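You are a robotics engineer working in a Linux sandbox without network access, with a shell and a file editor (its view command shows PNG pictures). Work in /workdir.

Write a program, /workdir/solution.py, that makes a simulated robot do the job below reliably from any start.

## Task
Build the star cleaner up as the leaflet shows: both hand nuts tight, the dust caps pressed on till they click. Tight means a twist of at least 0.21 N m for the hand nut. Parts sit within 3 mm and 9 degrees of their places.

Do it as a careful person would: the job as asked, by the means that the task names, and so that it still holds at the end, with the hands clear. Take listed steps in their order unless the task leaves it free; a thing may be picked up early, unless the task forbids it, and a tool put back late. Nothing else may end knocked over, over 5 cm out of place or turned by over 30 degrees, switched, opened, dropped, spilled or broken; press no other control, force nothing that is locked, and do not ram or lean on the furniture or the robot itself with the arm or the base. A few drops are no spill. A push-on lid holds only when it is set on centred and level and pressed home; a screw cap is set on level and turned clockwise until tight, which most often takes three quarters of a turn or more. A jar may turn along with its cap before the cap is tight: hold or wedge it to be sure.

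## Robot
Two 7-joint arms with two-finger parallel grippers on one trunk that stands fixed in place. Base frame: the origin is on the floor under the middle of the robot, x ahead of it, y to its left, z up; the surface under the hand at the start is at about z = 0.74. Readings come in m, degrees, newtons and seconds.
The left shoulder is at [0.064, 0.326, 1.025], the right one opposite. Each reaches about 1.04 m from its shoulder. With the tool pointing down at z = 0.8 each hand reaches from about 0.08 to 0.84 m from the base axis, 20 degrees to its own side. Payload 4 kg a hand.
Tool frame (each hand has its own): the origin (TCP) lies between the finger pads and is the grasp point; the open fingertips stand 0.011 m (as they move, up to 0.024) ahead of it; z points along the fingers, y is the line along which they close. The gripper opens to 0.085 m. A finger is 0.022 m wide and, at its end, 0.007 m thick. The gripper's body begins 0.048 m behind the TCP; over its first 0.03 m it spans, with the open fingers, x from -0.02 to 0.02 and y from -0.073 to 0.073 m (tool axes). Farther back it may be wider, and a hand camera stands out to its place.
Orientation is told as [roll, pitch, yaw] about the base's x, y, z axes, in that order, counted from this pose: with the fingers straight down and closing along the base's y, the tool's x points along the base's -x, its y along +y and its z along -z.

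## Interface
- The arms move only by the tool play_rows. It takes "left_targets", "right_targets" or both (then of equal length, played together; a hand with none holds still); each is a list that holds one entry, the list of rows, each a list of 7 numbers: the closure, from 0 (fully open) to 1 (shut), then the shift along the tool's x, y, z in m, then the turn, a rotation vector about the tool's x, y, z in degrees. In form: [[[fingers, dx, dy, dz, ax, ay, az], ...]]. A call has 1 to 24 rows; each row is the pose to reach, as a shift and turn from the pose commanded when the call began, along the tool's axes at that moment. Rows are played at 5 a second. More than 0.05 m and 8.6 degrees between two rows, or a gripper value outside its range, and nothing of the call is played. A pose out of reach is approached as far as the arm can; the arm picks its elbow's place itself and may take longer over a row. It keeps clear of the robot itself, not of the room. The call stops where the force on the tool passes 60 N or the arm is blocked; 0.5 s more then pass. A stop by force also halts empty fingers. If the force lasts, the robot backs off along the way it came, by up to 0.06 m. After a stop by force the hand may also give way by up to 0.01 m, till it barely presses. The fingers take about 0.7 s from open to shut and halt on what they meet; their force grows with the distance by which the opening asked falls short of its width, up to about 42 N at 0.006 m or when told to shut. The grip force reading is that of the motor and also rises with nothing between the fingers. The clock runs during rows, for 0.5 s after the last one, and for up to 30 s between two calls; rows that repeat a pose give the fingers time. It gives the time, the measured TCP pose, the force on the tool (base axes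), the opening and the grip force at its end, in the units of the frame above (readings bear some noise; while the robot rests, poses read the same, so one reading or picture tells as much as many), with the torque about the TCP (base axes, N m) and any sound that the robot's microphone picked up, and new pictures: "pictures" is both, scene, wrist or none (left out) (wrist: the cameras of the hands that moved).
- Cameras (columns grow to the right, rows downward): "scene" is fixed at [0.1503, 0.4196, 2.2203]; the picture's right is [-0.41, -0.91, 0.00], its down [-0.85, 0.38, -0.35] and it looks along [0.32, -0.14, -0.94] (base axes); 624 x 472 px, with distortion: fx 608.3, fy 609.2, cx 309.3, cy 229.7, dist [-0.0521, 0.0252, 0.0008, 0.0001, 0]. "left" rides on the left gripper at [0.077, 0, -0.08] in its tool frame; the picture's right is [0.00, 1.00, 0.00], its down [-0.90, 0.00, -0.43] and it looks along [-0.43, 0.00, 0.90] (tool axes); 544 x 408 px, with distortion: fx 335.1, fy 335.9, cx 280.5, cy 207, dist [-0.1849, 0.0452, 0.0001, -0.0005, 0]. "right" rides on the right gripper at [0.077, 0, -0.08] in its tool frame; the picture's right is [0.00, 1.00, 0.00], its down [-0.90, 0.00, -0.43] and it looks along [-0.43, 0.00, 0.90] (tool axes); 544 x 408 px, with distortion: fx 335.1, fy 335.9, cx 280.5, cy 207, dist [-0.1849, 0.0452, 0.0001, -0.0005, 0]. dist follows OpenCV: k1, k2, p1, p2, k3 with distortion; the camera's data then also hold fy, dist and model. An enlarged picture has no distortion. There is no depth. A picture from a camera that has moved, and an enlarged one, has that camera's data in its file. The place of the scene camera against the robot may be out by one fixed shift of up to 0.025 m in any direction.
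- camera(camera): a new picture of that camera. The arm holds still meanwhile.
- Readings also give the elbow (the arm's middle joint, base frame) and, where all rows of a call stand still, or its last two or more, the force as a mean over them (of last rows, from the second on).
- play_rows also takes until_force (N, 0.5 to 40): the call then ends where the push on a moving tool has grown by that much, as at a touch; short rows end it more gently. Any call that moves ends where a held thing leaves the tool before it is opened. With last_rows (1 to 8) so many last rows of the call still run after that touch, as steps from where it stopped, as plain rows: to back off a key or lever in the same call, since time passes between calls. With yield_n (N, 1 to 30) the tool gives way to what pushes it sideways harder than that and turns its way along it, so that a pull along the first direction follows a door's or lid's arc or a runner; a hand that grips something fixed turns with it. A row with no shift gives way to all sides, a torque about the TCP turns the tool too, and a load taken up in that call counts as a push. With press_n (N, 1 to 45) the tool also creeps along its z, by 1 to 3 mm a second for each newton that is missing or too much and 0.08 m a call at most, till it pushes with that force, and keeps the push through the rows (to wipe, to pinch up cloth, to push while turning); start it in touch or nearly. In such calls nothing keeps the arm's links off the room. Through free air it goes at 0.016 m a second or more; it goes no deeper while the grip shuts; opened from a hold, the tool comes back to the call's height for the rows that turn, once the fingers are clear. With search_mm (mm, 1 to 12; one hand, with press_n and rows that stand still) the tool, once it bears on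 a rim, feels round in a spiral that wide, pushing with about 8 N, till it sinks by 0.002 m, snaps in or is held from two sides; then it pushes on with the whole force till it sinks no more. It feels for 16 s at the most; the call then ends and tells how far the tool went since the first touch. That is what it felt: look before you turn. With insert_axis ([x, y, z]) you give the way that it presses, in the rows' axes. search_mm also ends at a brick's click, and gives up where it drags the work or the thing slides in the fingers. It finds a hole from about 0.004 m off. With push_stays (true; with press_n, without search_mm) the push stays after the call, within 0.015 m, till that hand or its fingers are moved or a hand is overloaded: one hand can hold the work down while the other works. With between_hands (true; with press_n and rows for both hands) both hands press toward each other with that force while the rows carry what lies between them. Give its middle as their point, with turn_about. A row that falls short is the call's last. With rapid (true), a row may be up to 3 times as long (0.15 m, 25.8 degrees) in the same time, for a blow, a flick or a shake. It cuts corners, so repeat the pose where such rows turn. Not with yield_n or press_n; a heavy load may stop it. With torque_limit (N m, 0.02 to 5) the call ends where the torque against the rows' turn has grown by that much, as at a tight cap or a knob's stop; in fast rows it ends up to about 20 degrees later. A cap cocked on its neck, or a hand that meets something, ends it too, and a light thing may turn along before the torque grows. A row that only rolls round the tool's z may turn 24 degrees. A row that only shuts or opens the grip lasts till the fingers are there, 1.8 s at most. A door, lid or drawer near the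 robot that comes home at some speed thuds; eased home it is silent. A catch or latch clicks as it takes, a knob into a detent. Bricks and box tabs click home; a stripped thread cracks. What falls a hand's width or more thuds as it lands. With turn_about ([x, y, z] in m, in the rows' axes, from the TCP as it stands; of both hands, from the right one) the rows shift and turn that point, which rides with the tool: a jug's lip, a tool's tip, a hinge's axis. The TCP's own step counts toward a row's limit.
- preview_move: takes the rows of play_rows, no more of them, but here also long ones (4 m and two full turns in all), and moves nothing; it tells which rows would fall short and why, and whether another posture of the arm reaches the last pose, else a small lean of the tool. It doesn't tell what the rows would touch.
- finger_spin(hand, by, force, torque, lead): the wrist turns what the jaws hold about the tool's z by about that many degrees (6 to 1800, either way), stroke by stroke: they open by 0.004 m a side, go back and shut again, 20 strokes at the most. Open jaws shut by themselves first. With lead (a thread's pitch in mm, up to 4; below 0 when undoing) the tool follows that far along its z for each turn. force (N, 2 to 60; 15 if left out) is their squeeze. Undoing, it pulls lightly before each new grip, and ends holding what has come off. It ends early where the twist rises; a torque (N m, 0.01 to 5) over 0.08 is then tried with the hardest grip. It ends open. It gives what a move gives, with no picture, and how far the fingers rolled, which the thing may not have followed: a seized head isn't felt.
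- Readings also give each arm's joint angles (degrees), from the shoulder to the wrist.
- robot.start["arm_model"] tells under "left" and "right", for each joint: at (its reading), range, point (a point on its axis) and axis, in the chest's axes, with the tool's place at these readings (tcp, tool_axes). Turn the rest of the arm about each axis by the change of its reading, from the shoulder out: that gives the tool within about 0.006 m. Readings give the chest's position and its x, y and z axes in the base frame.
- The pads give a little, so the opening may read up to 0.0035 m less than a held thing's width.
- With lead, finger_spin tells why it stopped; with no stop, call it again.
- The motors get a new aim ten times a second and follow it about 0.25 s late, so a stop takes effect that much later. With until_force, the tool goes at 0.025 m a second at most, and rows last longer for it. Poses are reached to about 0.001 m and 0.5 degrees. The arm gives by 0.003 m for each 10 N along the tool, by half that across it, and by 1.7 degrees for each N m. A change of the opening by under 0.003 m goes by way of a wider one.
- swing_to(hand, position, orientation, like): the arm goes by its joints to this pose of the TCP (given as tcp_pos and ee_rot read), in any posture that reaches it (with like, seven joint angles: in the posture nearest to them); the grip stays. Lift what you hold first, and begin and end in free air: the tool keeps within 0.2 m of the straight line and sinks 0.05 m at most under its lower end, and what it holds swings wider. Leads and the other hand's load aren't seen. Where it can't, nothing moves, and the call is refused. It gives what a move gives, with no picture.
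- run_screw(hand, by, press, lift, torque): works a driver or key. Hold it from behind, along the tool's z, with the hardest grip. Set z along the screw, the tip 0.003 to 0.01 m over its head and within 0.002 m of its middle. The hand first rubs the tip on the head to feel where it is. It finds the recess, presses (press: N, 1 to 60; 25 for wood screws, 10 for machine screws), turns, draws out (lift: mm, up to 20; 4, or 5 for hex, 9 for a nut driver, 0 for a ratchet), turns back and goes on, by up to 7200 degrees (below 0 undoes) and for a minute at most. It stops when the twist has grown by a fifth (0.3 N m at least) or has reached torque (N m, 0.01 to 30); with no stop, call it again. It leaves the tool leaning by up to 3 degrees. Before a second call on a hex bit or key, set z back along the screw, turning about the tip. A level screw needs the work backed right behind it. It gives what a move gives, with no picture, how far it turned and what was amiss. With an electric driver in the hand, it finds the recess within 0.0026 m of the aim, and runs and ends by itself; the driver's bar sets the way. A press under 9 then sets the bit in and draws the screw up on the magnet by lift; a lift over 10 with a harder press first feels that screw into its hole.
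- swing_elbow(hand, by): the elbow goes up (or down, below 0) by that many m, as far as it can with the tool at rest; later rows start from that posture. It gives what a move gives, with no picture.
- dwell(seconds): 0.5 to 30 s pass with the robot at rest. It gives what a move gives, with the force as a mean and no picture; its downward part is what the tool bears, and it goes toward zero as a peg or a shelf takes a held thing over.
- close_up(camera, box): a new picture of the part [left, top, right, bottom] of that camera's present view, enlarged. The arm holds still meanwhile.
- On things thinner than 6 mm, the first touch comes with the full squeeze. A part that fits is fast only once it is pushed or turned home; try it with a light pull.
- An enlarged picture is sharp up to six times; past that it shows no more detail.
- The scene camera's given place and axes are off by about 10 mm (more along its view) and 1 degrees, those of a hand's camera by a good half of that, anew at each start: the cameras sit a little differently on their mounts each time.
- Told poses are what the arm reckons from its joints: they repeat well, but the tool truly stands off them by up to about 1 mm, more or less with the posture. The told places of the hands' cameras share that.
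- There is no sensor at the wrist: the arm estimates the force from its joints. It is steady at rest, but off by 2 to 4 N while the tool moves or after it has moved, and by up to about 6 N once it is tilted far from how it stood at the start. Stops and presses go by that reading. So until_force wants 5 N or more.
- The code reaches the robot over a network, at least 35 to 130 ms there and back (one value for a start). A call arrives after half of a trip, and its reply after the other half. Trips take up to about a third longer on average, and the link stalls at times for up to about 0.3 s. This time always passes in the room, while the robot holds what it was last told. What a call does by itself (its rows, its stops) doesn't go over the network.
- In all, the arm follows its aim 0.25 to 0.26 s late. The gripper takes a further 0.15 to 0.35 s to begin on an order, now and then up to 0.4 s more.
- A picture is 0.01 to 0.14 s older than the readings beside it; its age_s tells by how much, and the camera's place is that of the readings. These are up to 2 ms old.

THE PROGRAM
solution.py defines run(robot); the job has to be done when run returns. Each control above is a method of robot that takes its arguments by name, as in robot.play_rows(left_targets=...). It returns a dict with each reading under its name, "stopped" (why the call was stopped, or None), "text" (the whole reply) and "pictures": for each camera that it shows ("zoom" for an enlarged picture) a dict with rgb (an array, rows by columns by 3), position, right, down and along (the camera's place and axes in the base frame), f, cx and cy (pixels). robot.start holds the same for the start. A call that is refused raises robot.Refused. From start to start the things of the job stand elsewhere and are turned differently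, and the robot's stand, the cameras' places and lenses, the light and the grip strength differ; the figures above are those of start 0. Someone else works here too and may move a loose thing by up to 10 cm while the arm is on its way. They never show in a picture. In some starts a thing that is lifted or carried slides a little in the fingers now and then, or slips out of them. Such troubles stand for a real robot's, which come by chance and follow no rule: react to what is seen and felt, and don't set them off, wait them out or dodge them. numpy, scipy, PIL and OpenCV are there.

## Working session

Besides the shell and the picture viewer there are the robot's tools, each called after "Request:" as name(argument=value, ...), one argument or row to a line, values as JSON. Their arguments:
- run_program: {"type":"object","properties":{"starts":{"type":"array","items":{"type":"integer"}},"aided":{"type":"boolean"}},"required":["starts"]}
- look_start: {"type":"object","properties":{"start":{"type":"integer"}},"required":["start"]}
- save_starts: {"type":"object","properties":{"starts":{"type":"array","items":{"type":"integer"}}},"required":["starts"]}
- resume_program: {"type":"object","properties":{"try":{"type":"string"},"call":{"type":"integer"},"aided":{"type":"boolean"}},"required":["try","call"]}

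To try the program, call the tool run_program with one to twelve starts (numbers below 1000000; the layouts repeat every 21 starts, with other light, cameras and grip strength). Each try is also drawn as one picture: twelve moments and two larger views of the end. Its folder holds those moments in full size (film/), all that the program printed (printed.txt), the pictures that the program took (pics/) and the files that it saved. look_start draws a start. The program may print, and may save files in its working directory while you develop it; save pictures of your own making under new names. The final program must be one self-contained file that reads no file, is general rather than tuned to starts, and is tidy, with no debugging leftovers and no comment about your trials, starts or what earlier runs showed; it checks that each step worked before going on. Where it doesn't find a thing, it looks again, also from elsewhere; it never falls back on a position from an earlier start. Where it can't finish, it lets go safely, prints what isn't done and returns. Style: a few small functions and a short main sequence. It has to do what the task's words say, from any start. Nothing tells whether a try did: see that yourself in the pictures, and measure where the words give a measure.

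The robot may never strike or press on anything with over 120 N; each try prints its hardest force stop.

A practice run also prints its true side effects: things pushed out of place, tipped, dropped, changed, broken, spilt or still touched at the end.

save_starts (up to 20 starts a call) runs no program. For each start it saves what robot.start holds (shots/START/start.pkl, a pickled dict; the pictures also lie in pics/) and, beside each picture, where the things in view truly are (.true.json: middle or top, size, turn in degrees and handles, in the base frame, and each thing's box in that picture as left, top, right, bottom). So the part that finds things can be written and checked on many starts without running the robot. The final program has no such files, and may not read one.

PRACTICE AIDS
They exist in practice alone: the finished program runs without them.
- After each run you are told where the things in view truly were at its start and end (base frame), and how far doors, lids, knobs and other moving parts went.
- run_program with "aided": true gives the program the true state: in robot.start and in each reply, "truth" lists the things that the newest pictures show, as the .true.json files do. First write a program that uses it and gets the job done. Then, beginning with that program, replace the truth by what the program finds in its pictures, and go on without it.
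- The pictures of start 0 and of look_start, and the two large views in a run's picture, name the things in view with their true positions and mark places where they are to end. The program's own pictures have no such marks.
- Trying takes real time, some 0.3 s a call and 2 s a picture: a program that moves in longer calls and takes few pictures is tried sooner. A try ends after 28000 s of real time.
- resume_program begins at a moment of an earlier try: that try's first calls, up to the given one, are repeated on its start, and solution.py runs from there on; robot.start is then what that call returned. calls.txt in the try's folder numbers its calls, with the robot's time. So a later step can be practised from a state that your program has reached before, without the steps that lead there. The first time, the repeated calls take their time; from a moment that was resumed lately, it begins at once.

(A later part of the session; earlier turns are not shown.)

```bash
cd /workdir; cat src/c_vision.py src/d_bench.py
```

```text
LEAST_CONTRAST = 0.025


def placed(points, places):
    """The points (n, 3) of a thing for each of its places (k, 4)."""
    places = np.atleast_2d(places)
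    cos, sin = np.cos(np.radians(places[:, 3:])), np.sin(np.radians(places[:, 3:]))
    x, y, z = points.T
    return np.stack([cos * x - sin * y, sin * x + cos * y, z + 0 * cos], -1) + places[:, None, :3]


@lru_cache(32)
def slopes(view, softness):
    """How the blurred picture's three colours change along its rows and its columns."""
    sigma = 0.8 * np.exp(softness / 6)
    image = cv2.GaussianBlur(np.log(view.rgb), (0, 0), sigma) * np.float32(sigma / 8)
    return np.dstack([cv2.Sobel(image, -1, 1, 0), cv2.Sobel(image, -1, 0, 1)])


def edge_contrast(view, edges, places, blur):
    """How much the picture changes across each edge point (columns) for each of the places (rows)."""
    middle = np.mean(places, 0)
    points, ways, *normals = np.moveaxis(edges @ turn(middle[3]).T, 1, 0)
    points, ahead = points + middle[:3], points + middle[:3] + 1e-4 * ways
    sight = view.camera()[0] - points
    pixels = view.project(points)
    face, wall = (np.sum(normal * sight, -1) > 0 for normal in normals)
    sharp = np.sum(normals[0] * normals[1], -1) < 0.5
    shown = ((face != wall) | (face & sharp)) & view.inside(pixels)
    if not shown.any():
        return np.zeros((len(places), 1))
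    along = (view.project(ahead) - pixels)[shown]
    along = (along / np.linalg.norm(along, axis=1, keepdims=True)).astype(np.float32)
    sigma = blur * view.picture["f"] / np.linalg.norm(sight, axis=1).mean()
    slope = view.sample(slopes(view, max(0, round(6 * np.log(sigma / 0.8)))), placed(edges[shown, 0], places))
    across = slope[..., :3] * along[:, 1:] - slope[..., 3:] * along[:, :1]
    lengthwise = slope[..., :3] * along[:, :1] + slope[..., 3:] * along[:, 1:]
    return np.maximum(np.linalg.norm(across, axis=-1) - np.linalg.norm(lengthwise, axis=-1), 0)


def fit(views, edges, place, spans, rounds=3, count=9):
    """Shift a thing along the spans (rows of x, y, z, yaw) till its edges lie on those of the pictures.

    Returns the place and the share of the edge points that have an edge of a picture under them.
    """
    spans = np.array([span for span in spans if np.any(span)], float)
    steps = np.array(list(product(np.linspace(-1, 1, count), repeat=len(spans))))
    for _ in range(rounds):
        places = place + steps @ spans
        blur = np.abs(spans[:, :3]).max() / (count - 2)
        contrast = np.hstack([edge_contrast(view, edges, places, blur) for view in views])
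        best = np.sqrt(contrast).mean(1).argmax()
        place, spans = places[best], spans * 3 / count
    return place, (contrast[best] > LEAST_CONTRAST).mean()


def fit_part(view, kind, place, span=0.006):
    twist = np.degrees(span / (kind.radius + kind.half_length)) if kind.period else 0
    return fit([view], kind.edges, place, np.diag([span, span, 0, min(twist, kind.period / 2)]))


HUES = {ORANGE: (-48, 20), CAP: (-85, 15), BLUE: (122, 30)}
GRID_STEP = 0.0015
GRID = np.stack(np.meshgrid(np.arange(0.24, 1.0, GRID_STEP), np.arange(-1, 1, GRID_STEP), TABLE + 0.015, indexing="ij"), -1)[:, :, 0]


def shades(view):
    """The picture's brightness and tint (red and blue against green), all 0 on the bare table."""
    light = np.log(view.rgb)
    image = np.dstack([light.mean(-1), light[..., ::2] - light[..., 1:2]])
    table = view.sample(image, GRID[::3, ::3])
    return image - np.median(table[(table[..., 0] > 1) & (np.linalg.norm(table[..., 1:], axis=-1) < 0.3)], 0)


def coloured(shade, kind):
    """Where these shades are those of this kind of part."""
    vivid = np.linalg.norm(shade[..., 1:], axis=-1) > 0.33
    if kind in HUES:
        hue, spread = HUES[kind]
        return vivid & (np.abs(wrap(np.degrees(np.arctan2(shade[..., 2], shade[..., 1])) - hue)) < spread)
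    return ~vivid & (shade[..., 0] < -0.45 if kind is NUT else shade[..., 0] > 0.17)


def disc(inner, outer, window):
    half = round(window / GRID_STEP)
    radius = np.hypot(*np.mgrid[-half:half + 1, -half:half + 1]) * GRID_STEP
    return ((radius >= inner) & (radius <= outer)).astype(np.float32)


def likeness(image, pattern):
    """For each spot, how much the image around it looks like the pattern.  The added grain keeps plain areas low."""
    grain = np.indices(image.shape).sum(0) % 2 * 0.05
    score = cv2.matchTemplate((image + grain).astype(np.float32), pattern, cv2.TM_CCOEFF_NORMED)
    return np.pad(score, [(size // 2, size // 2) for size in pattern.shape])


def peaks(score, least):
    """The spots, as x + iy, where the score peaks."""
    return GRID[(score == maximum_filter(score, 15)) & (score > least)] @ [1, 1j, 0]


def guesses(view):
    """Kinds and rough places of what looks like a part on the table."""
    top = view.sample(shades(view), GRID)
    brightness, masks = top[..., 0], {kind: coloured(top, kind) for kind in (*WHEELS, CAP, NUT)}
    for kind in WHEELS:
        points = GRID[masks[kind]] @ [1, 1j, 0]
        for middle in peaks(likeness(masks[kind], disc(0, 0.03, 0.045)), 0.4):
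            for _ in range(3):
                near = points[np.abs(points - middle) < 0.05]
                middle = near.mean()
            arms = np.sum((near - middle) ** 6 / (np.abs(near - middle) ** 5 + 1e-15))
            yield kind, middle, np.angle(arms, deg=True) / 6
    for kind, image, inner, least in ((CAP, masks[CAP], 0, 0.6), (NUT, masks[NUT], 0, 0.62), (RING, brightness, 0.0085, 0.45)):
        for middle in peaks(likeness(image, disc(inner, kind.radius + 0.001, kind.radius + 0.005)), least):
            yield kind, middle, 0
    holes = peaks(likeness(-brightness, disc(0, 0.005, 0.011)), 0.55)
    for a, b in zip(*np.nonzero(np.triu(np.abs(np.abs(holes[:, None] - holes) - 2 * SHAFT) < 0.005))):
        middle, way = (holes[a] + holes[b]) / 2, (holes[b] - holes[a]) / np.abs(holes[b] - holes[a])
        if any(np.abs(holes - middle - end * way).min() < 0.006 for end in (-POST, POST)):
            yield BAR, middle, np.angle(way, deg=True)


@dataclass(eq=False)
class Part:
    kind: Kind
    place: np.ndarray
    quality: float = 1.0

    def outline(self):
        return placed(self.kind.edges[::5, 0], self.place)[0]

    def offsets(self, points):
        """How far the points are from its axis (the bar: its centre line), and how far above its foot."""
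        x, y, z = np.moveaxis((points - self.place[:3]) @ turn(self.place[3]), -1, 0)
        return np.hypot(np.maximum(np.abs(x) - self.kind.half_length, 0), y), z

    def distance(self, points):
        aside, above = self.offsets(points)
        return outside(aside - self.kind.radius, above - self.kind.height, -above)

    def overlaps(self, other):
        """Whether the two cannot both be there.  A small part may lie between a wheel's arms."""
        return any(a.offsets(b.place[:3])[0] < min(a.kind.radius, 0.028) for a, b in ((self, other), (other, self)))


def find_parts(view, known=()):
    """The parts on the table that the view shows.  The known ones are looked for where they were, too."""
    tries = [Part(kind, np.array([middle.real, middle.imag, TABLE, yaw])) for kind, middle, yaw in guesses(view)]
    found = [Part(part.kind, *fit_part(view, part.kind, part.place, 0.007))
             for part in tries + list(known) if view.inside(view.project(part.outline())).mean() > 0.8]
    kept = []
    for part in sorted(found, key=lambda part: -part.quality):
        if part.quality > 0.76 and not any(part.overlaps(other) for other in kept):
            kept.append(part)
    return kept


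def find_base(view):
    """The most likely place of the green base, and how well it fits there."""
    pattern = np.pad(np.ones((round(0.11 / GRID_STEP) | 1, round(0.25 / GRID_STEP) | 1), np.float32), 12)
    score = likeness(np.clip(-view.sample(shades(view), GRID)[..., 1:].max(-1), 0, 0.1) * 10, pattern)
    middle = GRID.reshape(-1, 3)[score.argmax()]
    sight = view.camera()[0] - middle
    middle += sight * (DECK - 0.005 - middle[2]) / sight[2]
    place, quality = fit([view], BASE_EDGES, np.r_[middle[:2], TABLE, 0], np.diag([0.024, 0.024, 0, 10]), 4)
    return place, quality * (score.max() > 0.5)


def find_leaflet(views, base):
    """The place of the leaflet, which stands behind the base."""
    fits = [fit(views, LEAFLET_EDGES, base + [ahead, aside, 0, 0], np.diag([0.016, 0.02, 0, 7]))
            for ahead in (0.125, 0.145, 0.165) for aside in np.linspace(-0.12, 0.12, 9)]
    return max(fits, key=lambda found: found[1] - found[0][0])[0]


def calibrate(arm, views):
    """Work out how the hand's camera sits on its mount from where the same parts show in different views.

    Returns whether enough sightings agree.
    """
    for _ in range(2):
        tops, sightings = [], []
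        for view in views:
            for part in find_parts(view):
                top = part.place[:3] + part.kind.height * UP
                index = next((k for k, other in enumerate(tops) if np.linalg.norm(other - top) < 0.025), len(tops))
                tops += [top] * (index == len(tops))
                sightings.append((view, index, view.project(top)))
        if len(sightings) - len(tops) < 5:
            return False
        tops = np.array(tops)

        def misses(values):
            tops[:, :2] = values[6:].reshape(-1, 2)
            pixels = [view.project(tops[index], values[:6]) - pixel for view, index, pixel in sightings]
            return np.r_[np.ravel(pixels), values[:6] * 20]

        start = np.r_[arm.camera_error, tops[:, :2].ravel()]
        result = least_squares(misses, start, loss="soft_l1", f_scale=0.4, x_scale=1e-3)
        arm.camera_error = result.x[:6]
    return np.percentile(np.abs(result.fun), 80) < 1


class Bench:
    """What is known of the table: the base, the leaflet, the loose parts and those already mounted."""

    def __init__(self, arms, base, leaflet):
        self.arms, self.base, self.leaflet = arms, base, leaflet
        self.loose, self.mounted = [], []

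    def distance(self, points, parts):
        """How far the points are from the base, the leaflet, the wall behind it and these parts."""
        x, y, z = np.moveaxis((points - self.base[:3]) @ turn(self.base[3]), -1, 0)
        distances = [outside(np.abs(x) - half_x, np.abs(y) - half_y, z - top)
                     for half_x, half_y, top in ((0.058, 0.136, 0.004), (0.05, 0.12, 0.04))]
        aside = np.hypot(x, np.minimum(np.abs(np.abs(y) - SHAFT), np.abs(np.abs(y) - POST)))
        distances += [outside(aside - radius, z + TABLE - top) for radius, top in ((0.009, SHOULDER), (0.005, PIN_TOP))]
        distances.append(0.345 - x)
        x, y, z = np.moveaxis((points - self.leaflet[:3]) @ turn(self.leaflet[3]), -1, 0)
        depth, half_width, height = LEAFLET_SIZE
        distances.append(np.max([(z * depth - x * height) / np.hypot(depth, height), np.abs(y) - half_width, z - height], 0))
        return np.min(distances + [part.distance(points) for part in parts], 0)

    def others(self, part=None):
        return [other for other in self.loose + self.mounted if other is not part]

    def forget(self, part):
        self.loose = [other for other in self.loose if other is not part]

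    def lacks(self, kind):
        return sum(part.kind is kind for part in self.others()) < NEEDED[kind]

    def clearance(self, position, axes, balls, parts):
        return (self.distance(position + balls[:, :3] @ axes.T, parts) - balls[:, 3]).min()

    def hidden(self, view, points):
        """For each point, whether the base, the leaflet or a finger stands between it and the camera."""
        sights = points + np.linspace(0.01, 0.95, 80)[:, None, None] * (view.camera()[0] - points)
        balls = hand_balls(view.width)
        balls = balls[balls[:, 2] > -0.06]
        gaps = np.linalg.norm(((sights - view.tool[0]) @ view.tool[1])[..., None, :] - balls[:, :3], axis=-1) - balls[:, 3]
        return (self.distance(sights, self.mounted) < -0.002).any(0) | (gaps.min(-1) < 0.003).any(0)

    def update(self, view):
        """Take in what a view shows, and forget the parts that it shows to be gone.  Returns those seen."""
        seen = [part for part in find_parts(view, self.loose) if self.hidden(view, part.outline()).mean() < 0.5]
        for part in list(self.loose):
            in_sight = view.inside(view.project(part.outline()), 8).all() and not self.hidden(view, part.outline()).any()
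            if in_sight or any(part.overlaps(other) for other in seen):
                self.loose.remove(part)
        self.loose += seen
        return seen

    def route(self, arm, position, axes):
        """Poses that lead over whatever stands in the way, and no higher than that takes."""
        poses = [(arm.position, arm.axes)] + arm.path((arm.position, arm.axes), (position, axes), 0.03)
        balls = hand_balls(arm.width) if arm.grasp is None else arm.grasp.balls(arm.width)
        levels = min(arm.position[2], position[2]) + np.arange(0, 0.4, 0.01)
        points = np.array([[[*at[:2], level] + balls[:, :3] @ tilt.T for level in levels] for at, tilt in poses])
        gaps = np.minimum(self.distance(points, self.others()), points[..., 2] - TABLE - 0.012) - balls[:, 3]
        heights = maximum_filter(levels[np.argmax(gaps.min(-1) > 0.018, 1)], 3)
        heights[[0, -1]] = np.maximum(heights[[0, -1]], [arm.position[2], position[2]])
        index = np.arange(len(poses))
        heights = (heights - 0.07 * np.abs(index[:, None] - index)).max(1)
        corners = [poses[0]] + [(np.r_[at[:2], height], tilt) for (at, tilt), height in zip(poses, heights)] + [(position, axes)]
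        return [pose for leg in zip(corners, corners[1:]) for pose in arm.path(*leg, 0.048)]

    def travel(self, arm, position, axes):
        for attempt in range(3):
            arrived = arm.play(self.route(arm, position, axes))
            arm.check_hold()
            if arrived:
                return
            if arm.reply["stopped"] and "left the tool" not in arm.reply["stopped"]:
                break
            if attempt == 1:
                arm.unfold()
        raise Setback(f"the {arm.name} arm did not get through")

    def park(self, arm):
        self.travel(arm, arm.home, tool_axes([0, 0, arm.easy_yaw(arm.home)]))

    def call_on(self, arm):
        """Get the other arm out of the way."""
        for other in self.arms:
            if other is not arm and np.linalg.norm(other.position - other.home) > 0.02:
                self.park(other)
        return arm

    def arm_for(self, position):
        return self.call_on(self.arms[int(position[1] < 0)])

    def overlook(self, x, y):
        arm = self.arm_for((x, y))
        self.travel(arm, *arm.overlook(x, y))
        return arm.look()

    def look_for(self, position):
        self.update(self.overlook(np.clip(position[0] - 0.03, 0.38, 0.72), position[1]))

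    def sweep(self, shift=0.0):
        """Views of the whole work area."""
        spots = [(x + shift, self.base[1] + y + shift) for x, order in ((0.38, 1), (0.70, -1)) for y in (0.36, 0.12, -0.12, -0.36)[::order]]
        return [self.overlook(x, y) for x, y in sorted(spots, key=lambda spot: spot[1] < 0)]

    def look_down(self, arm, place, height, yaw, aside=0.0):
        axes = tool_axes([0, 0, yaw])
        self.travel(arm, np.r_[place[:2], height] + aside * axes[:, 1], axes)
        return arm.look()

    def learn_camera(self, arm, views):
        """Look at a part from all round, and calibrate the arm's camera with these and the given views."""
        anchors = [part.place for view in views for part in find_parts(view)
                   if arm.reaches(part.place[:3] + 0.2 * UP, TOOL_DOWN) and self.distance(part.place[:3], []) > 0.06]
        for anchor in sorted(anchors, key=lambda place: np.hypot(place[0] - 0.45, place[1] - 0.2 * arm.side))[:9:3]:
            self.call_on(arm)
            views = views + [self.look_down(arm, anchor, height, arm.easy_yaw(anchor) + yaw, aside)
                             for yaw, height, aside in ((-90, 0.95, 0.05), (-90, 0.84, 0), (0, 0.88, -0.05), (0, 0.88, 0.05),
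                                                        (90, 0.84, 0), (90, 0.95, -0.05))]
            if calibrate(arm, views):
                return
        raise Unfinished(f"the {arm.name} camera could not be calibrated")

    def learn_uprights(self, arm):
        """Find the base as this arm's own camera and joints see it, from right above the uprights that it serves."""
        uprights = [place for place in (upright(self.base, offset) for offset in (POST, SHAFT, -SHAFT, -POST))
                    if arm.side == (-1 if place[1] < 0 else 1)]
        views = [self.look_down(self.call_on(arm), place, PIN_TOP + 0.055, arm.mount_yaw) for place in uprights]
        if views:
            views.append(self.look_down(arm, uprights[0] + [0, arm.side * 0.06, 0, 0], PIN_TOP + 0.055, arm.mount_yaw))
            arm.base, quality = fit(views, UPRIGHT_EDGES, self.base, np.diag([0.006, 0.006, 0.003, 1.5]), 4)
            if quality < 0.4:
                raise Unfinished("the shafts and posts could not be made out")


def upright(base, offset):
    return base + np.r_[turn(base[3]) @ [0, offset, 0], 0]


def set_up(arms):
    """Find the base, the leaflet and the parts, and calibrate the cameras."""
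    for arm in arms:
        arm.unfold()
    for y in (0.12, -0.12, 0.36, -0.36, 0.6, -0.6):
        arm = arms[int(y < 0)]
        arm.move(*arm.overlook(0.68, y))
        base, quality = find_base(arm.look())
        arm.move(arm.home, tool_axes([0, 0, arm.easy_yaw(arm.home)]))
        if quality > 0.3:
            break
    else:
        raise Unfinished("the base was not found")
    bench = Bench(arms, base, base + [0.13, 0, 0, 0])
    middle = bench.overlook(base[0] - 0.01, base[1])
    bench.base = find_base(middle)[0]
    views = bench.sweep() + [middle]
    behind = sorted(views, key=lambda view: np.linalg.norm(view.tool[0] - middle.tool[0]))[:3]
    bench.leaflet = find_leaflet(behind, bench.base)
    for arm in arms[::-1]:
        own = [view for view in views if view.arm is arm]
        bench.learn_camera(arm, own or [bench.overlook(0.45, 0.01 * arm.side)])
    bench.base = next((place for place, quality in map(find_base, behind) if quality > 0.7), None)
    if bench.base is None:
        raise Unfinished("the base could not be made out")
    bench.leaflet = find_leaflet(behind, bench.base)
    for view in views:
        bench.update(view)
    for arm in arms:
        bench.learn_uprights(arm)
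    return bench
```

```bash
cd /workdir; cat src/e_handling.py src/e_stray.py
```

```text
@dataclass(eq=False)
class Grasp:
    """A way for an arm to take a part."""
    arm: Arm
    part: Part
    twist: float            # the tool's yaw less the part's
    width: float            # of the part between the fingers
    room: float = 0.016     # how much wider the fingers open
    shift: tuple = (0, 0, 0)
    lean: float = 0         # about the line along which the fingers close
    score: float = 0

    def pose(self, place):
        """The tool's pose when the part is at this place."""
        sin, cos, yaw = np.sin(np.radians(self.lean)), np.cos(np.radians(self.lean)), place[3] + self.twist
        offset = np.add([0.015 * sin, 0, fingertip(self.width) * cos + 0.011 * sin + 0.003], self.shift)
        return place[:3] + turn(yaw) @ offset, tool_axes([0, self.lean, yaw])

    def balls(self, width):
        """The hand and the part in it."""
        position, axes = self.pose(self.part.place)
        outline = (self.part.outline() - position) @ axes
        return np.vstack([hand_balls(width), np.c_[outline, np.full(len(outline), 0.002)]])


def holds(kind, any_way):
    """Ways to hold a part: a grasp's twist, width, room and shift, and the most that it may lean."""
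    wheel = kind.proper in WHEELS
    ways = [(kind.width, room, 0, 0, (9 if wheel else 42) * any_way) for room in (0.016, 0.009) if not wheel or kind.tilt < 20]
    if any_way and wheel:       # by one of its arms
        ways += [(0.010, 0.012, x, z, 42) for x in (0.034, -0.034) for z in (-0.001, 0.003) if kind.tilt < 70]
    elif any_way:
        ways += [(kind.width, 0.009, x, 0.004, 42) for x in (0, 0.006, -0.006)]
    step = 15 if not kind.period or (kind.proper is NUT and (any_way or kind.tilt)) else kind.period
    for twist, (width, room, x, z, most) in product(kind.grip_yaw + np.arange(0, 360, step), ways):
        along, closing, _ = (kind.tipping @ turn(twist)).T
        twist = np.degrees(np.arctan2(-closing[0], closing[1]))
        shift = x * along @ turn(twist)
        shift[2] = z + max(0, shift[2] + kind.height / 2 - 0.012)
        if abs(closing[2]) < 0.45 and (any_way or kind.tilt != 90 or abs(twist) < 90):
            yield twist, width, room, shift, most


def grasps(bench, arm, part, any_way=False, obstacles=()):
    """The grasps of a part that the arm reaches with the hand clear of everything else, best first.

    Unless any way will do, they are those with an upright hand, with which the part can be mounted or tipped up.
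    """
    found, slack = [], 4 * (any_way and part.kind is BAR)
    near = [other for other in bench.others(part) + list(obstacles) if other.distance(part.place[:3]) < 0.15]

    def feasible(grasp):
        position, axes = grasp.pose(part.place)
        unease = abs(wrap(part.place[3] + grasp.twist - arm.easy_yaw(part.place)))
        if unease > 130 or not arm.reaches(position, axes, slack):
            return False
        clearance = bench.clearance(position, axes, hand_balls(grasp.width + grasp.room), near)
        off_centre = min(np.linalg.norm(grasp.shift), 0.008)
        grasp.score = min(clearance, 0.012) + grasp.room / 2 - off_centre / 4 - grasp.lean / 4000 - unease / 40000
        return clearance > 0.0015

    for *hold, most in holds(part.kind, any_way) if arm.serves(part.place) else ():
        found += islice(filter(feasible, (Grasp(arm, part, *hold, lean) for lean in range(0, most + 1, 3))), 2)
    return sorted(found, key=lambda grasp: -grasp.score)


def look_again(bench, arm, part, position, axes):
    """Look at a part from above this pose of the hand; returns it as it lies now."""
    bench.call_on(arm)
    bench.travel(arm, position + 0.08 * UP, axes)
    view = arm.look()
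    for fresh in bench.update(view):
        if fresh.kind is part.kind and np.linalg.norm(fresh.place[:2] - part.place[:2]) < 0.02:
            fresh.place = fit_part(view, fresh.kind, fresh.place, 0.002)[0]
            return fresh
    raise Setback(f"the {part.kind.name} is not where it was", part)


def take(bench, grasp, least=-0.003, most=0.003):
    """Close on the part and lift it.  The opening may differ from the grasp's width by least to most."""
    arm, part = bench.call_on(grasp.arm), grasp.part
    position, axes = grasp.pose(part.place)
    arm.width = grasp.width + grasp.room
    bench.travel(arm, position + 0.04 * UP, axes)
    arm.move(position, axes, 0.005, until_force=8)
    arrived = np.linalg.norm(arm.measured()[0] - position) < max(most, 0.004)
    if arrived:
        arm.grip(0)
    if not arrived or not max(grasp.width + least, 0.004) < arm.reading("opening") < grasp.width + most:
        arm.grip(grasp.width + grasp.room)
        arm.move(position + 0.05 * UP, axes)
        raise Setback(f"the fingers did not close on the {part.kind.name}", part)
    bench.forget(part)
    arm.grasp, grasp.width = grasp, min(grasp.width, arm.reading("opening") + 0.003)
    arm.move(position + 0.035 * UP, axes, 0.012)
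    arm.check_hold()
    return grasp


def pick(bench, planned, any_way=False):
    """Look closely at the part, and take it in about the planned way."""
    arm, yaw = planned.arm, planned.part.place[3] + planned.twist
    arm.width = planned.width + planned.room
    part = look_again(bench, arm, planned.part, *planned.pose(planned.part.place))
    options = grasps(bench, arm, part, any_way)
    if not options:
        raise Setback(f"there is no room to take the {part.kind.name}", part)
    grasp = max(options, key=lambda option: option.score - abs(wrap(part.place[3] + option.twist - yaw)) / 20000)
    return take(bench, grasp, most=0.012 if any_way else 0.003)


def free_place(bench, grasp, user, obstacles=()):
    """The nearest free place where the held part can be set down, and be taken again by the user with an upright hand."""
    arm, kind = grasp.arm, grasp.part.kind
    spots = [np.array([x, y, TABLE]) for x in np.arange(0.32, 0.8, 0.02) for y in bench.base[1] + np.arange(-0.46, 0.47, 0.02)]
    spots = [spot for spot in spots if arm.serves(spot) and user.serves(spot, 0.03) and user.reaches(spot + 0.15 * UP, TOOL_DOWN)]
    spots = np.array(sorted(spots, key=lambda spot: np.linalg.norm(spot - arm.position)))
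    others = bench.others() + list(obstacles)
    for room in (0.035, 0.02, 0.01):
        for spot in spots[bench.distance(spots, others) > kind.radius + room]:
            for yaw in arm.easy_yaw(spot) - grasp.twist + np.array([0, 30, -30, 60, -60, 90][:3 if grasp.lean > 45 else 6]):
                part = Part(kind, np.r_[spot, yaw])
                position, axes = grasp.pose(part.place)
                folded = grasp.lean > 45 and np.linalg.norm(position - HAND_LENGTH * axes[:, 2] - arm.shoulder) < 0.33
                if (arm.reaches(position + 0.04 * UP, axes) and not folded and part.outline()[:, 0].min() > 0.27
                        and bench.distance(part.outline(), others).min() > room
                        and bench.clearance(position, axes, hand_balls(grasp.width + grasp.room), others) > 0.008
                        and any(again.score > 0.012 for again in grasps(bench, user, part, False, obstacles))):
                    return part
    raise Unfinished(f"there is no free place for the {kind.name}")


def let_go(arm, rise):
    grasp, arm.grasp = arm.grasp, None
    arm.grip(arm.reading("opening") + min(grasp.room, 0.012))
    arm.move(arm.position + rise * UP, step=0.02)


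def put_down(bench, arm, user, obstacles=()):
    part = free_place(bench, arm.grasp, user, obstacles)
    position, axes = arm.grasp.pose(part.place)
    bench.travel(arm, position + 0.035 * UP, axes)
    arm.move(position + 0.0005 * UP, axes, 0.005, until_force=8)
    arm.check_hold()
    let_go(arm, 0.05)
    bench.loose.append(part)
    return part


def rake_pose(arm, bar):
    """Where the open fingers stand behind a far bar, and the way along which they pull it."""
    yaw = arm.easy_yaw(bar.place) + wrap(bar.place[3] + 90 - arm.easy_yaw(bar.place), 180)
    way = turn(yaw)[:, 0]
    for lean in range(10, 46, 3):
        sin, cos, tip = np.sin(np.radians(lean)), np.cos(np.radians(lean)), fingertip(FULL_WIDTH)
        position = bar.place[:3] - way * (0.036 + 0.011 * cos - tip * sin) + (tip * cos + 0.011 * sin + 0.003) * UP
        if arm.reaches(position, tool_axes([0, lean, yaw]), 1):
            break
    return position, tool_axes([0, lean, yaw]), way


def rake(bench, bar):
    """Draw a bar that lies too far off for a grasp nearer, with the open fingers."""
    arm = bench.arm_for(bar.place)
    arm.width = FULL_WIDTH
    position, axes, way = rake_pose(arm, bar)
    bar = look_again(bench, arm, bar, position + 0.09 * way + 0.04 * UP, axes)
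    position, axes, way = rake_pose(arm, bar)
    pulls = []
    for slant in (0, 10, -10, 20, -20, 30, -30):
        for length in np.arange(0.02, 0.25, 0.01):
            moved = Part(BAR, bar.place + np.r_[turn(slant) @ way * length, 0])
            if bench.distance(moved.outline(), []).min() < min(0.008, bench.distance(bar.outline(), []).min()):
                break
            pulls.append((np.linalg.norm(arm.shortfall(moved.place[:3] + 0.1 * UP, TOOL_DOWN)) + 10 * length + abs(slant) / 10, moved))
    if not pulls or bench.clearance(position, axes, hand_balls(FULL_WIDTH), bench.others(bar)) < 0.002:
        raise Unfinished("the bridge bar is out of reach")
    moved = min(pulls, key=lambda pull: pull[0])[1]
    bench.travel(arm, position + 0.04 * UP, axes)
    if arm.move(position, axes, 0.005, until_force=8):
        arm.move(position + 0.018 * way, axes, 0.005, until_force=15)
        arm.move(arm.position + (moved.place - bar.place)[:3], axes, 0.005, until_force=15)
    arm.move(arm.position + 0.05 * UP - 0.004 * way)
    bench.forget(bar)
    bench.look_for(moved.place)


def bring_near(bench, parts, user, obstacles=()):
    """Move one of the parts toward a place where the user can take it with an upright hand."""
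    options = [grasp for part in parts for arm in bench.arms for grasp in grasps(bench, arm, part, True)[:1]]
    if not options and parts[0].kind is BAR:
        return rake(bench, parts[0])
    if not options:
        blockers = [other for other in bench.loose if any(other is not part and other.distance(part.place[:3]) < 0.08 for part in parts)]
        options = [grasp for part in blockers for arm in bench.arms for grasp in grasps(bench, arm, part, True)[:1]]
        obstacles = [*obstacles, *(Part(ORANGE, part.place) for part in parts)]
    if not options:
        raise Unfinished(f"no {parts[0].kind.name} is within reach")
    grasp = pick(bench, max(options, key=lambda grasp: grasp.score + 0.002 * (grasp.arm is user)), True)
    put_down(bench, grasp.arm, user if grasp.lean < 14 else grasp.arm, obstacles)


def fetch(bench, arm, kind):
    """Get a part of this kind into the arm's hand, with the hand upright."""
    for _ in range(5):
        if not any(part.kind is kind for part in bench.loose):
            recover(bench, kind)
        parts = [part for part in bench.loose if part.kind is kind]
        if not parts:
            raise Unfinished(f"no {kind.name} was found")
        options = [grasp for part in parts for grasp in grasps(bench, arm, part)[:1]]
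        if options:
            return pick(bench, max(options, key=lambda grasp: grasp.score + grasp.part.place[1] * arm.side / 50))
        bring_near(bench, parts, arm)
    raise Setback(f"no {kind.name} could be brought within reach")


def blobs(bench, views, kind, step=0.004):
    """Spots where a part could rest and the views agree on a patch of this kind's colour and size, clearest first."""
    x, y, z = np.arange(0.26, 0.98, step), bench.base[1] + np.arange(-0.54, 0.54, step), TABLE + np.arange(0.008, 0.16, step)
    space = np.stack(np.meshgrid(x, y, z, indexing="ij"), -1).reshape(len(x), -1, 3)
    votes, count = 0, 1
    for view in views:
        mask = coloured(shades(view), kind).astype(np.float32)
        size = kind.radius * view.picture["f"] / (view.camera()[0][2] - DECK)
        votes += view.sample(gaussian_filter(mask, 0.6 * size) - gaussian_filter(mask, 1.5 * size), space)
        count += view.inside(view.project(space))
    gap = np.minimum(bench.distance(space, bench.others()), space[..., 2] - TABLE)
    rests = (gap > 0.002) & (gap < kind.radius + 0.004) & ((space[..., 0] < bench.base[0] + 0.09) | (space[..., 2] < DECK + 0.006))
    score = (rests * votes / count).reshape(len(x), len(y), -1)
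    tops = (score == maximum_filter(score, round(2 * kind.radius / step) + 3)) & (score > 0.08)
    spots = space.reshape(*score.shape, 3)[tops][np.argsort(-score[tops])]
    alike = [part for part in bench.loose if part.kind is kind]
    return [spot for spot in spots if all(np.linalg.norm(spot[:2] - part.place[:2]) > kind.radius for part in alike)]


def close_ups(bench, spot, radius):
    """Enlarged pictures of a spot from three sides."""
    arm, views = bench.arm_for(spot), []
    arm.width = FULL_WIDTH
    for offset in ((0.05, 0.35, 0), (0.42, 0, 0), (0.05, -0.35, 0)):
        x, y, _ = spot + turn(arm.easy_yaw(spot)) @ offset * (CAMERA_HEIGHT - spot[2])
        bench.travel(arm, *arm.overlook(np.clip(x, 0.36, 0.74), y))
        view = arm.look()
        pixel, half = view.project(spot), (radius + 0.03) * view.picture["f"] / np.linalg.norm(view.camera()[0] - spot)
        if view.inside(pixel, half):
            views.append(arm.look(np.r_[pixel - half, pixel + half].astype(int).tolist()))
    return views


def examine(views, kind, spot):
    """The part of this kind whose middle is near the spot, in the shape and place that suit the views best; or None."""
    span, tries = 0.005 + kind.radius / 5, []
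    for shape in ways_to_lie(kind):
        period = 360 if shape.tilt % 180 else kind.period
        for yaw in np.unique(np.arange(6) * period / 6):
            start, spans = np.r_[spot - shape.height / 2 * UP, yaw], np.diag([span, span, 2 * span, period / 12])
            place = fit(views, shape.edges[::len(shape.edges) // 100 | 1], start, spans, 6, 5)[0]
            contrast = np.hstack([edge_contrast(view, shape.edges, [place], 0.0005) for view in views])
            match = np.sqrt(contrast).mean() * (1.04 if shape.tilt % 90 == 0 else 1)
            tries.append((match, Part(shape, place, (contrast > LEAST_CONTRAST).mean())))
    best = max(tries, key=lambda scored: scored[0])[1]
    return best if best.quality > 0.7 and best.place[2] > TABLE - 0.008 else None


def find_stray(bench, kind, near, shift):
    """Look for the parts of this kind that are not accounted for; returns one that does not lie flat on the table."""
    known, views = [part.place[:2] for part in bench.loose if part.kind is kind], []
    if near is not None:
        bench.look_for(near)
    if bench.lacks(kind):
        views = bench.sweep(shift)
        for view in views:
            bench.update(view)
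    if kind is BAR:
        return None
    spots = [part.place[:3] + kind.height / 2 * UP for part in bench.loose
             if part.kind is kind and all(np.linalg.norm(part.place[:2] - place) > 0.008 for place in known)]
    for spot in spots + (blobs(bench, views, kind)[:10] if bench.lacks(kind) else []):
        views = close_ups(bench, spot, kind.radius)
        part = examine(views, kind, spot) if views else None
        if part and all(np.linalg.norm((part.place - other.place)[:3]) > 0.009 for other in bench.mounted):
            bench.loose = [other for other in bench.loose if np.linalg.norm((other.place - part.place)[:2]) > kind.radius / 2]
            if part.kind.tilt or part.place[2] > TABLE + 0.004:
                return part
            bench.loose.append(Part(kind, np.r_[part.place[:2], TABLE, part.place[3]]))
            if not bench.lacks(kind) and len(spots) < 2:
                return None


def drag(bench, stray):
    """Draw a part that the fingers cannot get round away from the uprights, with the fingertips pressed on it."""
    top = stray.place[:3] + stray.kind.height * UP
    arm, options = bench.arm_for(top), []
    for side, lean, yaw, out in product((1, -1), range(0, 61, 10), range(90, 271, 15), (0, 0.006, 0.012, 0.018)):
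        axes, way = tool_axes([0, lean, yaw]), np.array([side, 0, 0])
        position = top + out * way - axes @ [-0.008 * (lean > 0), 0, fingertip(0)]
        if arm.reaches(position + 0.03 * way, axes) and out < stray.kind.radius + 0.004 * (lean == 0):
            room = min(bench.clearance(position + pull * way, axes, hand_balls(0), bench.mounted) for pull in (0, 0.015, 0.03))
            options.append((min(room, 0.004) - out / 10 + side * (top[0] - bench.base[0]) / 20, position, axes, way))
    if not options:
        raise Unfinished(f"a {stray.kind.name} has fallen out of reach")
    _, position, axes, way = max(options, key=lambda option: option[0])
    arm.width = 0
    bench.travel(arm, position - 0.05 * axes[:, 2], axes)
    if arm.move(position + 0.004 * UP, axes, 0.005, until_force=6):
        arm.move(position - stray.kind.height / 2 * UP, axes, 0.002, until_force=6)
    arm.move(arm.position + 0.03 * way - 0.001 * UP, axes, 0.004, until_force=20)
    arm.move(arm.position - 0.05 * axes[:, 2], axes)


def set_right(bench, stray):
    """Take a stray part a step toward lying flat on the table; returns about where it is then."""
    kind, tilt = stray.kind.proper, stray.kind.tilt
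    stray.place[2] = max(stray.place[2], TABLE)
    for tip_up in (tilt in (90, 180) and kind not in WHEELS, False):
        options = [grasp for arm in bench.arms for grasp in grasps(bench, arm, stray, not tip_up)]
        if options:
            grasp = take(bench, max(options, key=lambda grasp: grasp.score), -0.012, 0.01)
            if tip_up:      # lean the hand till the part will drop back on its foot
                grasp.shift, grasp.lean = -0.002 * UP, 52 if kind is RING else 72
            if tip_up or tilt != 90:
                grasp.part = Part(kind, stray.place)
            part = put_down(bench, grasp.arm, grasp.arm)
            bench.forget(part)
            if tip_up:
                grasp.arm.unfold()
            return part.place
    drag(bench, stray)
    return stray.place


def recover(bench, kind, near=None):
    """Find the parts of this kind again, first near this place, and see that they lie flat on the table."""
    for shift in (0, 0.04, -0.04):
        for _ in range(6):
            stray = find_stray(bench, kind, near, shift)
            if stray is None:
                break
            near = set_right(bench, stray)
        if not bench.lacks(kind):
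            return
```

```bash
cd /workdir; cat src/f_job.py; cat dev/rec.py dev/x_drop.py
```

```text
NUT_TORQUE = 0.5
PITCH = 0.00125
LOWEST_TCP = PIN_TOP - 0.046        # below this the gripper's body would meet the pin
SEARCH = [(0, 0, 0), (0, 0, 0), (0, 1.2, 0), (0, -1.2, 0), (1, 0, 0), (-1, 0, 0), (0, 0, 4), (0, 0, -4),
          (0, 2.4, 0), (0, -2.4, 0), (2, 0, 0), (-2, 0, 0)]         # x and y in mm, and yaw


def plan():
    """The leaflet's steps: the kind of part, its upright's offset to the left of the base's middle, and its height."""
    pairs = [((ORANGE, SHAFT), (RING, -SHAFT)), ((BLUE, -SHAFT), (RING, SHAFT))] * 3
    stacks = [(kind, offset, DECK + level * RING.height) for level, pair in enumerate(pairs) for kind, offset in pair]
    return stacks + [(BAR, 0, SHOULDER)] + [(kind, side * offset, SHOULDER + BAR.height)
                                            for kind, offset in ((NUT, POST), (CAP, SHAFT)) for side in (1, -1)]


def seat(base, kind, offset, height):
    return Part(kind, upright(base, offset) + [0, 0, height - TABLE, 90])


def check_grasp(arm):
    """See how the part sits in the fingers, and allow for it."""
    grasp, kind = arm.grasp, arm.grasp.part.kind
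    view = arm.look()
    position, axes = view.tool
    yaw = tool_angles(axes)[2]
    expected = np.r_[0, 0, 0, yaw - grasp.twist]
    expected[:3] = position - grasp.pose(expected)[0]
    edges = kind.edges[np.abs((placed(kind.edges[:, 0], expected)[0] - position) @ axes[:, 1]) < kind.width / 2 + 0.002]
    spans = [np.r_[0.005 * axes[:, 0], 0], np.r_[0.002 * axes[:, 1], 0], [0, 0, 0.006, 0],
             [0, 0, 0, np.degrees(0.003 / (kind.radius + kind.half_length)) * bool(kind.period)]]
    place, quality = fit([view], edges, expected - [0, 0, 0.002, 0], spans, 4)
    if quality < 0.6:
        raise Setback(f"the {kind.name} sits askew in the fingers")
    grasp.shift -= (place - expected)[:3] @ turn(yaw)
    grasp.twist -= (place - expected)[3]


def insert(arm, place):
    """Lower the held part over its upright to this place, feeling for the way where it catches."""
    for dx, dy, twist in SEARCH:
        position, axes = arm.grasp.pose(place + [dx / 1000, dy / 1000, 0, twist])
        arm.move(np.r_[position[:2], arm.position[2]], axes)
        arm.move(position, axes, 0.004, until_force=9)
        arm.check_hold()
        miss = arm.measured()[0] - position
        if miss[2] < 0.0045:
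            return
        if not (dx or dy or twist):         # the chamfers push the hand the right way
            place = place + np.r_[miss[:2], 0, 0]
        arm.move(arm.position + 0.004 * UP)
    raise Setback(f"the {arm.grasp.part.kind.name} does not go on")


def find_seated(bench, arm, goal):
    """The part's place if it is seen to sit where it belongs, else None."""
    spans = np.diag([0.001, 0.001, 0.005, {ORANGE: 6, BLUE: 6, NUT: 22}.get(goal.kind, 0)])
    for aside in (0, 0.03, -0.03):
        view = bench.look_down(arm, goal.place, PIN_TOP + 0.055, arm.mount_yaw, aside)
        place, quality = fit([view], goal.kind.edges, goal.place, spans)
        if quality > (0.56 if goal.kind is BAR else 0.68) and abs(place[2] - goal.place[2]) < 0.0055:
            return place


def holds_twist(bench, arm, goal):
    """Whether the nut is down on the bar and stands a firm twist."""
    place = find_seated(bench, arm, goal)
    if place is None:
        return False
    twist = arm.mount_yaw - place[3] + wrap(place[3] + NUT.grip_yaw - arm.mount_yaw, NUT.period)
    grasp = Grasp(arm, goal, twist, NUT.width, shift=0.002 * UP)
    position, axes = grasp.pose(np.r_[goal.place[:3], place[3]])
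    arm.move(position, axes, 0.005, until_force=8)
    arm.grip(0)
    arm.play([(arm.position, turn(-angle) @ arm.axes) for angle in np.arange(1, 21)], torque_limit=NUT_TORQUE)
    tight = bool(arm.reply["stopped"])
    arm.grip(NUT.width + 0.014)
    return tight


def tighten(bench, arm, goal):
    """Run the held nut, which rests on its stud, down till it is tight."""
    arm.grasp, foot = None, goal.place[2] + 0.0075
    for _ in range(8):
        text = arm.call("finger_spin", hand=arm.name, by=1080, lead=1000 * PITCH, torque=NUT_TORQUE)
        arm.width = arm.reading("opening")
        foot = max(goal.place[2], foot - float(re.search(r"rolled: (\S+)", text)[1]) / 360 * PITCH)
        if "twist" in text and holds_twist(bench, arm, goal):
            return
        position = Grasp(arm, goal, 0, NUT.width).pose(np.r_[goal.place[:2], foot + 0.002, 0])[0]
        arm.move(position, tool_axes([0, 0, tool_angles(arm.axes)[2]]), 0.005, until_force=8)
    raise Unfinished("a hand nut does not get tight")


def press_home(arm, place):
    """Press the held cap on till it clicks."""
    for force in (12, 15, 19, 24, 30):
        if "snap" in arm.reply["text"]:
            return
        arm.move(np.r_[arm.position[:2], arm.grasp.pose(place)[0][2] - 0.03], step=0.002, until_force=force)
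        arm.check_hold()
    if "snap" not in arm.reply["text"]:
        raise Setback("the dust cap did not click")


def set_on(bench, arm, goal):
    """Fetch a part, bring it to its place, fasten it if it is a nut or a cap, and let go."""
    kind, grasp = goal.kind, fetch(bench, arm, goal.kind)
    place = np.r_[goal.place[:3], arm.mount_yaw - grasp.twist]
    if kind in (*WHEELS, BAR):
        place[3] += wrap(goal.place[3] - place[3], kind.period)
    bench.travel(arm, *grasp.pose(np.r_[place[:2], PIN_TOP + 0.012, place[3]]))
    check_grasp(arm)
    short = max(0.006 * (kind in (NUT, CAP)), LOWEST_TCP - grasp.pose(place)[0][2])
    insert(arm, place + [0, 0, short, 0])
    if kind is NUT:
        return tighten(bench, arm, goal)
    if kind is CAP:
        press_home(arm, place)
    let_go(arm, PIN_TOP + 0.04 - arm.position[2])


def mount(bench, kind, offset, height):
    """Do a step of the leaflet, and see that the part is in its place."""
    arm = bench.arm_for(upright(bench.base, offset))
    goal = seat(arm.base, kind, offset, height)
    try:
        set_on(bench, arm, goal)
    except Setback:     # a part that slips out right over its upright may slide down to its place
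        if arm.grasp or kind in (NUT, CAP) or np.linalg.norm(arm.position[:2] - goal.place[:2]) > 0.025:
            raise
    if find_seated(bench, arm, goal) is None:
        raise Setback(f"the {kind.name} is not in its place", goal)
    bench.mounted.append(goal)


def make_room(bench, steps):
    """Move the parts away that the finished work would shut in."""
    finished = [seat(bench.base, *step) for step in steps]
    for part in list(bench.loose):
        if not any(grasp.score > 0.008 for arm in bench.arms for grasp in grasps(bench, arm, part, True, finished)):
            if bench.distance(part.place[:3], []) < 0.1 and part.kind is not BAR:
                bring_near(bench, [part], bench.arms[int(bench.base[1] < 0)], finished)
                return make_room(bench, steps)


def persist(bench, action, *arguments):
    """Try an action till it works.  After a setback, empty the hands and see where the part has got to."""
    part = None
    for _ in range(12):
        try:
            for arm in bench.arms:
                if arm.grasp:
                    part = put_down(bench, arm, arm)
            if part:
                bench.forget(part)
                recover(bench, part.kind.proper, part.place)
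                part = None
            return action(bench, *arguments)
        except Setback as setback:
            print(f"Setback: {setback}.")
            part, last = setback.part or part, setback
    raise Unfinished(last)


def withdraw(bench, troubles):
    """Leave both hands empty and clear of the work."""
    for arm in sorted(bench.arms, key=lambda arm: arm.grasp is None):
        if arm.grasp:
            with suppress(*troubles):
                put_down(bench, arm, arm)
        with suppress(*troubles):
            bench.park(arm)


def run(robot):
    troubles = Setback, Unfinished, robot.Refused
    bench, steps = None, plan()
    try:
        bench = set_up([Arm(robot, "left", 1), Arm(robot, "right", -1)])
        persist(bench, make_room, steps)
        while steps:
            persist(bench, mount, *steps[0])
            del steps[0]
        print("The star cleaner is built.")
    except troubles as trouble:
        print(f"Not finished: {trouble}. Not yet in place:", ", ".join(kind.name for kind, _, _ in steps))
    if bench:
        withdraw(bench, troubles)


import builtins, copy, pickle, time, traceback
SHOTS, LOG, ARMS = [], open('log.txt', 'w'), []
np.set_printoptions(precision=4, suppress=True, linewidth=200)
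def now(): return max([a.reply['t'] for a in ARMS] or [0])
def print(*a):
    builtins.print('%6.1f' % now(), *a, file=LOG, flush=True)
    if str(a[0]).startswith(('Not fin', 'The star')): builtins.print(str(a[0])[:120])
def _brief(x):
    if isinstance(x, Arm): return x.name
    if isinstance(x, Kind): return x.name
    if isinstance(x, Part): return '%s%s q%.2f' % (x.kind.name + (' tilt %d' % x.kind.tilt if x.kind.proper is not x.kind else ''), np.round(x.place, 4).tolist(), x.quality)
    if isinstance(x, Grasp): return 'G(%s %s yaw %.0f lean %.0f room %.3f sh %s sc %.4f)' % (x.arm.name, _brief(x.part), (x.twist + x.part.place[3]) % 360, x.lean, x.room, np.round(x.shift, 3), x.score)
    if isinstance(x, Bench): return ''
    if isinstance(x, (list, tuple)): return '[%d]' % len(x)
    return str(x)
def _trace(name):
    f = globals()[name]
    def g(*a, **k):
        print('>', name, *map(_brief, a))
        r = f(*a, **k)
        if r is not None and name != 'take': print('<', name, _brief(r))
        return r
    globals()[name] = g
for _n in ('pick', 'free_place', 'rake', 'mount', 'calibrate', 'recover', 'set_right', 'take', 'examine', 'drag'): _trace(_n)
_init, _look, _play, _call, _set_up, _run, _fit = Arm.__init__, Arm.look, Arm.play, Arm.call, set_up, run, fit
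def fit(views, edges, place, *a, **k):
    r = _fit(views, edges, place, *a, **k)
    who = traceback.extract_stack()[-2].name
    if who in ('check_grasp', 'find_seated', 'learn_uprights', 'find_base'): print(' ', who, np.round((r[0] - place) * [1000, 1000, 1000, 1], 1), '%.2f' % r[1])
    return r
def _i(self, *a): _init(self, *a); ARMS.append(self)
def _rec(self, box=None):
    v = _look(self, box)
    who = [f.name for f in traceback.extract_stack()[-5:-1]]
    g = self.grasp
    SHOTS.append(0)
    pickle.dump(dict(arm=self.name, picture=v.picture, tool=v.tool, width=v.width, error=self.camera_error.copy(), t=self.reply['t'], box=box, who=who, base=self.base,
                     grasp=g and (g.part.kind.name, g.twist, g.lean, g.shift, g.width)), open('view%03d.pkl' % (len(SHOTS) - 1), 'wb'))
    print('  view', len(SHOTS) - 1, who[-1], self.name, np.round(v.tool[0], 3), np.round(tool_angles(v.tool[1])), self.reading('joint angles'))
    return v
def _extra(self): return [l for l in self.reply['text'].split('\n') if l and not l.startswith(('left', 'right', 'chest', 't:'))]
def _p(self, poses, **o):
    ok = _play(self, poses, **o)
    if not ok or _extra(self): print('  play', self.name, ok, o, _extra(self), 'aim', poses[-1][0], 'at', self.position, self.reading('contact_force'), self.reading('opening'), self.reading('joint angles'))
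    return ok
def _c(self, control, **a):
    r = _call(self, control, **a); print(' ', control, _extra(self), self.position); return r
def set_up(arms):
    global BENCH
    b = BENCH = _set_up(arms)
    print('base', b.base, 'leaflet', b.leaflet, [(a.base, a.camera_error) for a in arms])
    print(len(b.loose), [_brief(p) for p in sorted(b.loose, key=lambda p: p.kind.name)])
    return b
def run(robot):
    t = time.process_time()
    try: _run(robot)
    except Exception:
        print(traceback.format_exc()); builtins.print(traceback.format_exc()[-300:])
    print('cpu', time.process_time() - t)
Arm.__init__, Arm.look, Arm.play, Arm.call = _i, _rec, _p, _c


# practice only: let go of parts on their way to the uprights
RNG, DROPS = None, []
_travel = Bench.travel
def _t(self, arm, position, axes):
    global RNG
    RNG = RNG or np.random.default_rng(int(abs(arm.robot.start['left_tcp_pos'][0] * 1e4 + arm.camera_error[0] * 1e7)))
    who = traceback.extract_stack()[-2].name
    if arm.grasp and who == 'set_on' and DROPS.count(len(self.mounted)) < 1 and RNG.random() < (0.45 if len(self.mounted) < 12 else 0.9):
        DROPS.append(len(self.mounted))
        poses = self.route(arm, position, axes)
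        k = int(np.clip(len(poses) * RNG.uniform(0.45, 1.12), 1, len(poses)))
        arm.play(poses[:k])
        lean = RNG.choice([0, 0, 12, 30])
        if lean: arm.move(arm.position + 0.012 * UP, tool_axes([0, lean, tool_angles(arm.axes)[2]]))
        print('DROP', arm.grasp.part.kind.name, arm.position - self.base[:3], 'lean', lean, k, len(poses))
        arm.grip(arm.grasp.width + 0.012); arm.grip(0)
        arm.check_hold()
    return _travel(self, arm, position, axes)
Bench.travel = _t
```

```bash
cd /workdir; tail -n 14 runs/023_start44/log.txt | cut -c1-260; echo; cat runs/023_start44/printed.txt | tail; tail -n 5 runs/023_start44/calls.txt | cut -c1-300; echo ------; tail -n 14 runs/023_start47/log.txt | cut -c1-260; cat runs/023_start47/printed.txt | tail; tail -n 5 runs/023_start47/calls.txt | cut -c1-300; free -m
```

```text
 210.3   find_seated [-0.2 -1.4 -3.8  0.5] 0.30
 212.9   view 31 look_down left [0.705 0.013 0.946] [-4.  2. 90.] [25.3, 67.1, -8.5, 11.2, 8.0, 97.5, 63.0]
 212.9   find_seated [ 1.4 -1.4 -7.2 -3. ] 0.33
 212.9 Setback: the orange star wheel is not in its place.
 212.9 > recover  orange star wheel [ 0.6742  0.013   0.7796 90.1944]
 216.9   view 32 overlook left [0.612 0.03  1.045] [  0.  25. 152.] [29.9, 27.0, 2.7, 76.7, -2.1, 51.2, 1.7]
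 221.8   view 33 overlook left [0.344 0.338 1.044] [  -0.   25. -179.] [21.4, -21.8, 14.1, 128.3, 12.0, 48.5, -14.5]
 224.6   view 34 overlook left [0.351 0.12  1.046] [ -0.  25. 144.] [38.7, -9.1, 2.6, 120.5, 0.9, 43.5, -0.8]
 228.1   view 35 overlook left [0.667 0.112 1.045] [ -0.  25. 160.] [27.8, 29.5, 13.8, 73.0, -9.5, 53.5, 6.5]
 230.9   view 36 overlook left [0.663 0.339 1.044] [   0.   25. -179.] [12.3, 24.3, 20.5, 82.3, -13.3, 50.3, 10.2]
 237.5   view 37 overlook right [ 0.349 -0.159  1.045] [  -0.   25. -150.] [-35.4, -19.5, -45.3, 121.6, -28.3, 51.3, 33.1]
 240.3   view 38 overlook right [ 0.344 -0.376  1.045] [ -0.  25. 171.] [-51.5, -22.7, -24.7, 126.8, -21.6, 51.4, 27.9]
 243.8   view 39 overlook right [ 0.664 -0.378  1.045] [ -0.  25. 175.] [-29.7, 29.9, -41.4, 79.9, 28.4, 54.0, -20.7]
 246.6   view 40 overlook right [ 0.666 -0.151  1.045] [   0.   25. -164.] [-8.6, 34.5, -45.4, 74.4, 33.6, 57.4, -22.5]

101 240.4 s camera
102 243.8 s play_rows
103 243.8 s camera
104 246.6 s play_rows
105 246.6 s camera
------
 724.1   view 107 close_ups left [0.496 0.34  1.045] [  -0.   25. -179.] [-27.0, 3.0, -26.6, 109.8, 2.5, 42.4, -2.1]
 726.8   view 108 close_ups left [0.61  0.446 1.045] [  -0.   25. -168.] [-27.4, 20.1, -21.5, 89.1, 11.8, 47.5, -9.3]
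 726.8   view 109 close_ups left [0.61  0.446 1.045] [  -0.   25. -168.] [-27.4, 20.1, -21.5, 89.1, 11.8, 47.5, -9.3]
 726.8 > examine [2] orange star wheel [0.664  0.3435 0.836 ]
 726.8 > mount  orange star wheel 0.033 0.8360000000000001
 726.8 > recover  orange star wheel
 737.3   view 110 overlook left [0.354 0.614 1.045] [   0.   25. -136.] [-49.4, -1.5, -4.9, 113.8, -0.6, 42.9, 0.9]
 740.4   view 111 overlook left [0.345 0.392 1.045] [   0.   25. -168.] [-36.5, -19.7, -15.2, 126.5, -11.7, 48.5, 14.4]
 743.4   view 112 overlook left [0.348 0.176 1.044] [ -0.  25. 152.] [-19.1, -16.6, -33.4, 123.0, -19.6, 47.7, 23.3]
 747.0   view 113 overlook left [0.665 0.169 1.045] [ -0.  25. 165.] [-5.1, 30.9, -34.0, 76.0, 24.3, 54.0, -16.7]
 750.0   view 114 overlook left [0.664 0.396 1.045] [  -0.   25. -174.] [-24.8, 27.3, -29.4, 80.2, 19.7, 51.5, -14.2]
 753.1   view 115 overlook left [0.667 0.624 1.044] [  -0.   25. -154.] [-36.5, 35.6, -20.9, 64.5, 16.4, 57.4, -9.7]
 760.5   view 116 overlook right [ 0.351 -0.102  1.045] [  -0.   25. -142.] [-4.6, -8.0, -36.2, 118.0, -10.2, 44.2, 11.2]
 764.2   view 117 overlook right [ 0.667 -0.094  1.044] [   0.   25. -159.] [6.3, 33.1, -27.2, 70.4, 20.4, 55.4, -13.4]
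340 756.9 s play_rows
341 760.5 s play_rows
342 760.7 s camera
343 764.2 s play_rows
344 764.4 s camera
               total        used        free      shared  buff/cache   available
Mem:            3984         369        2926          13         932        3614
Swap:              0           0           0
```

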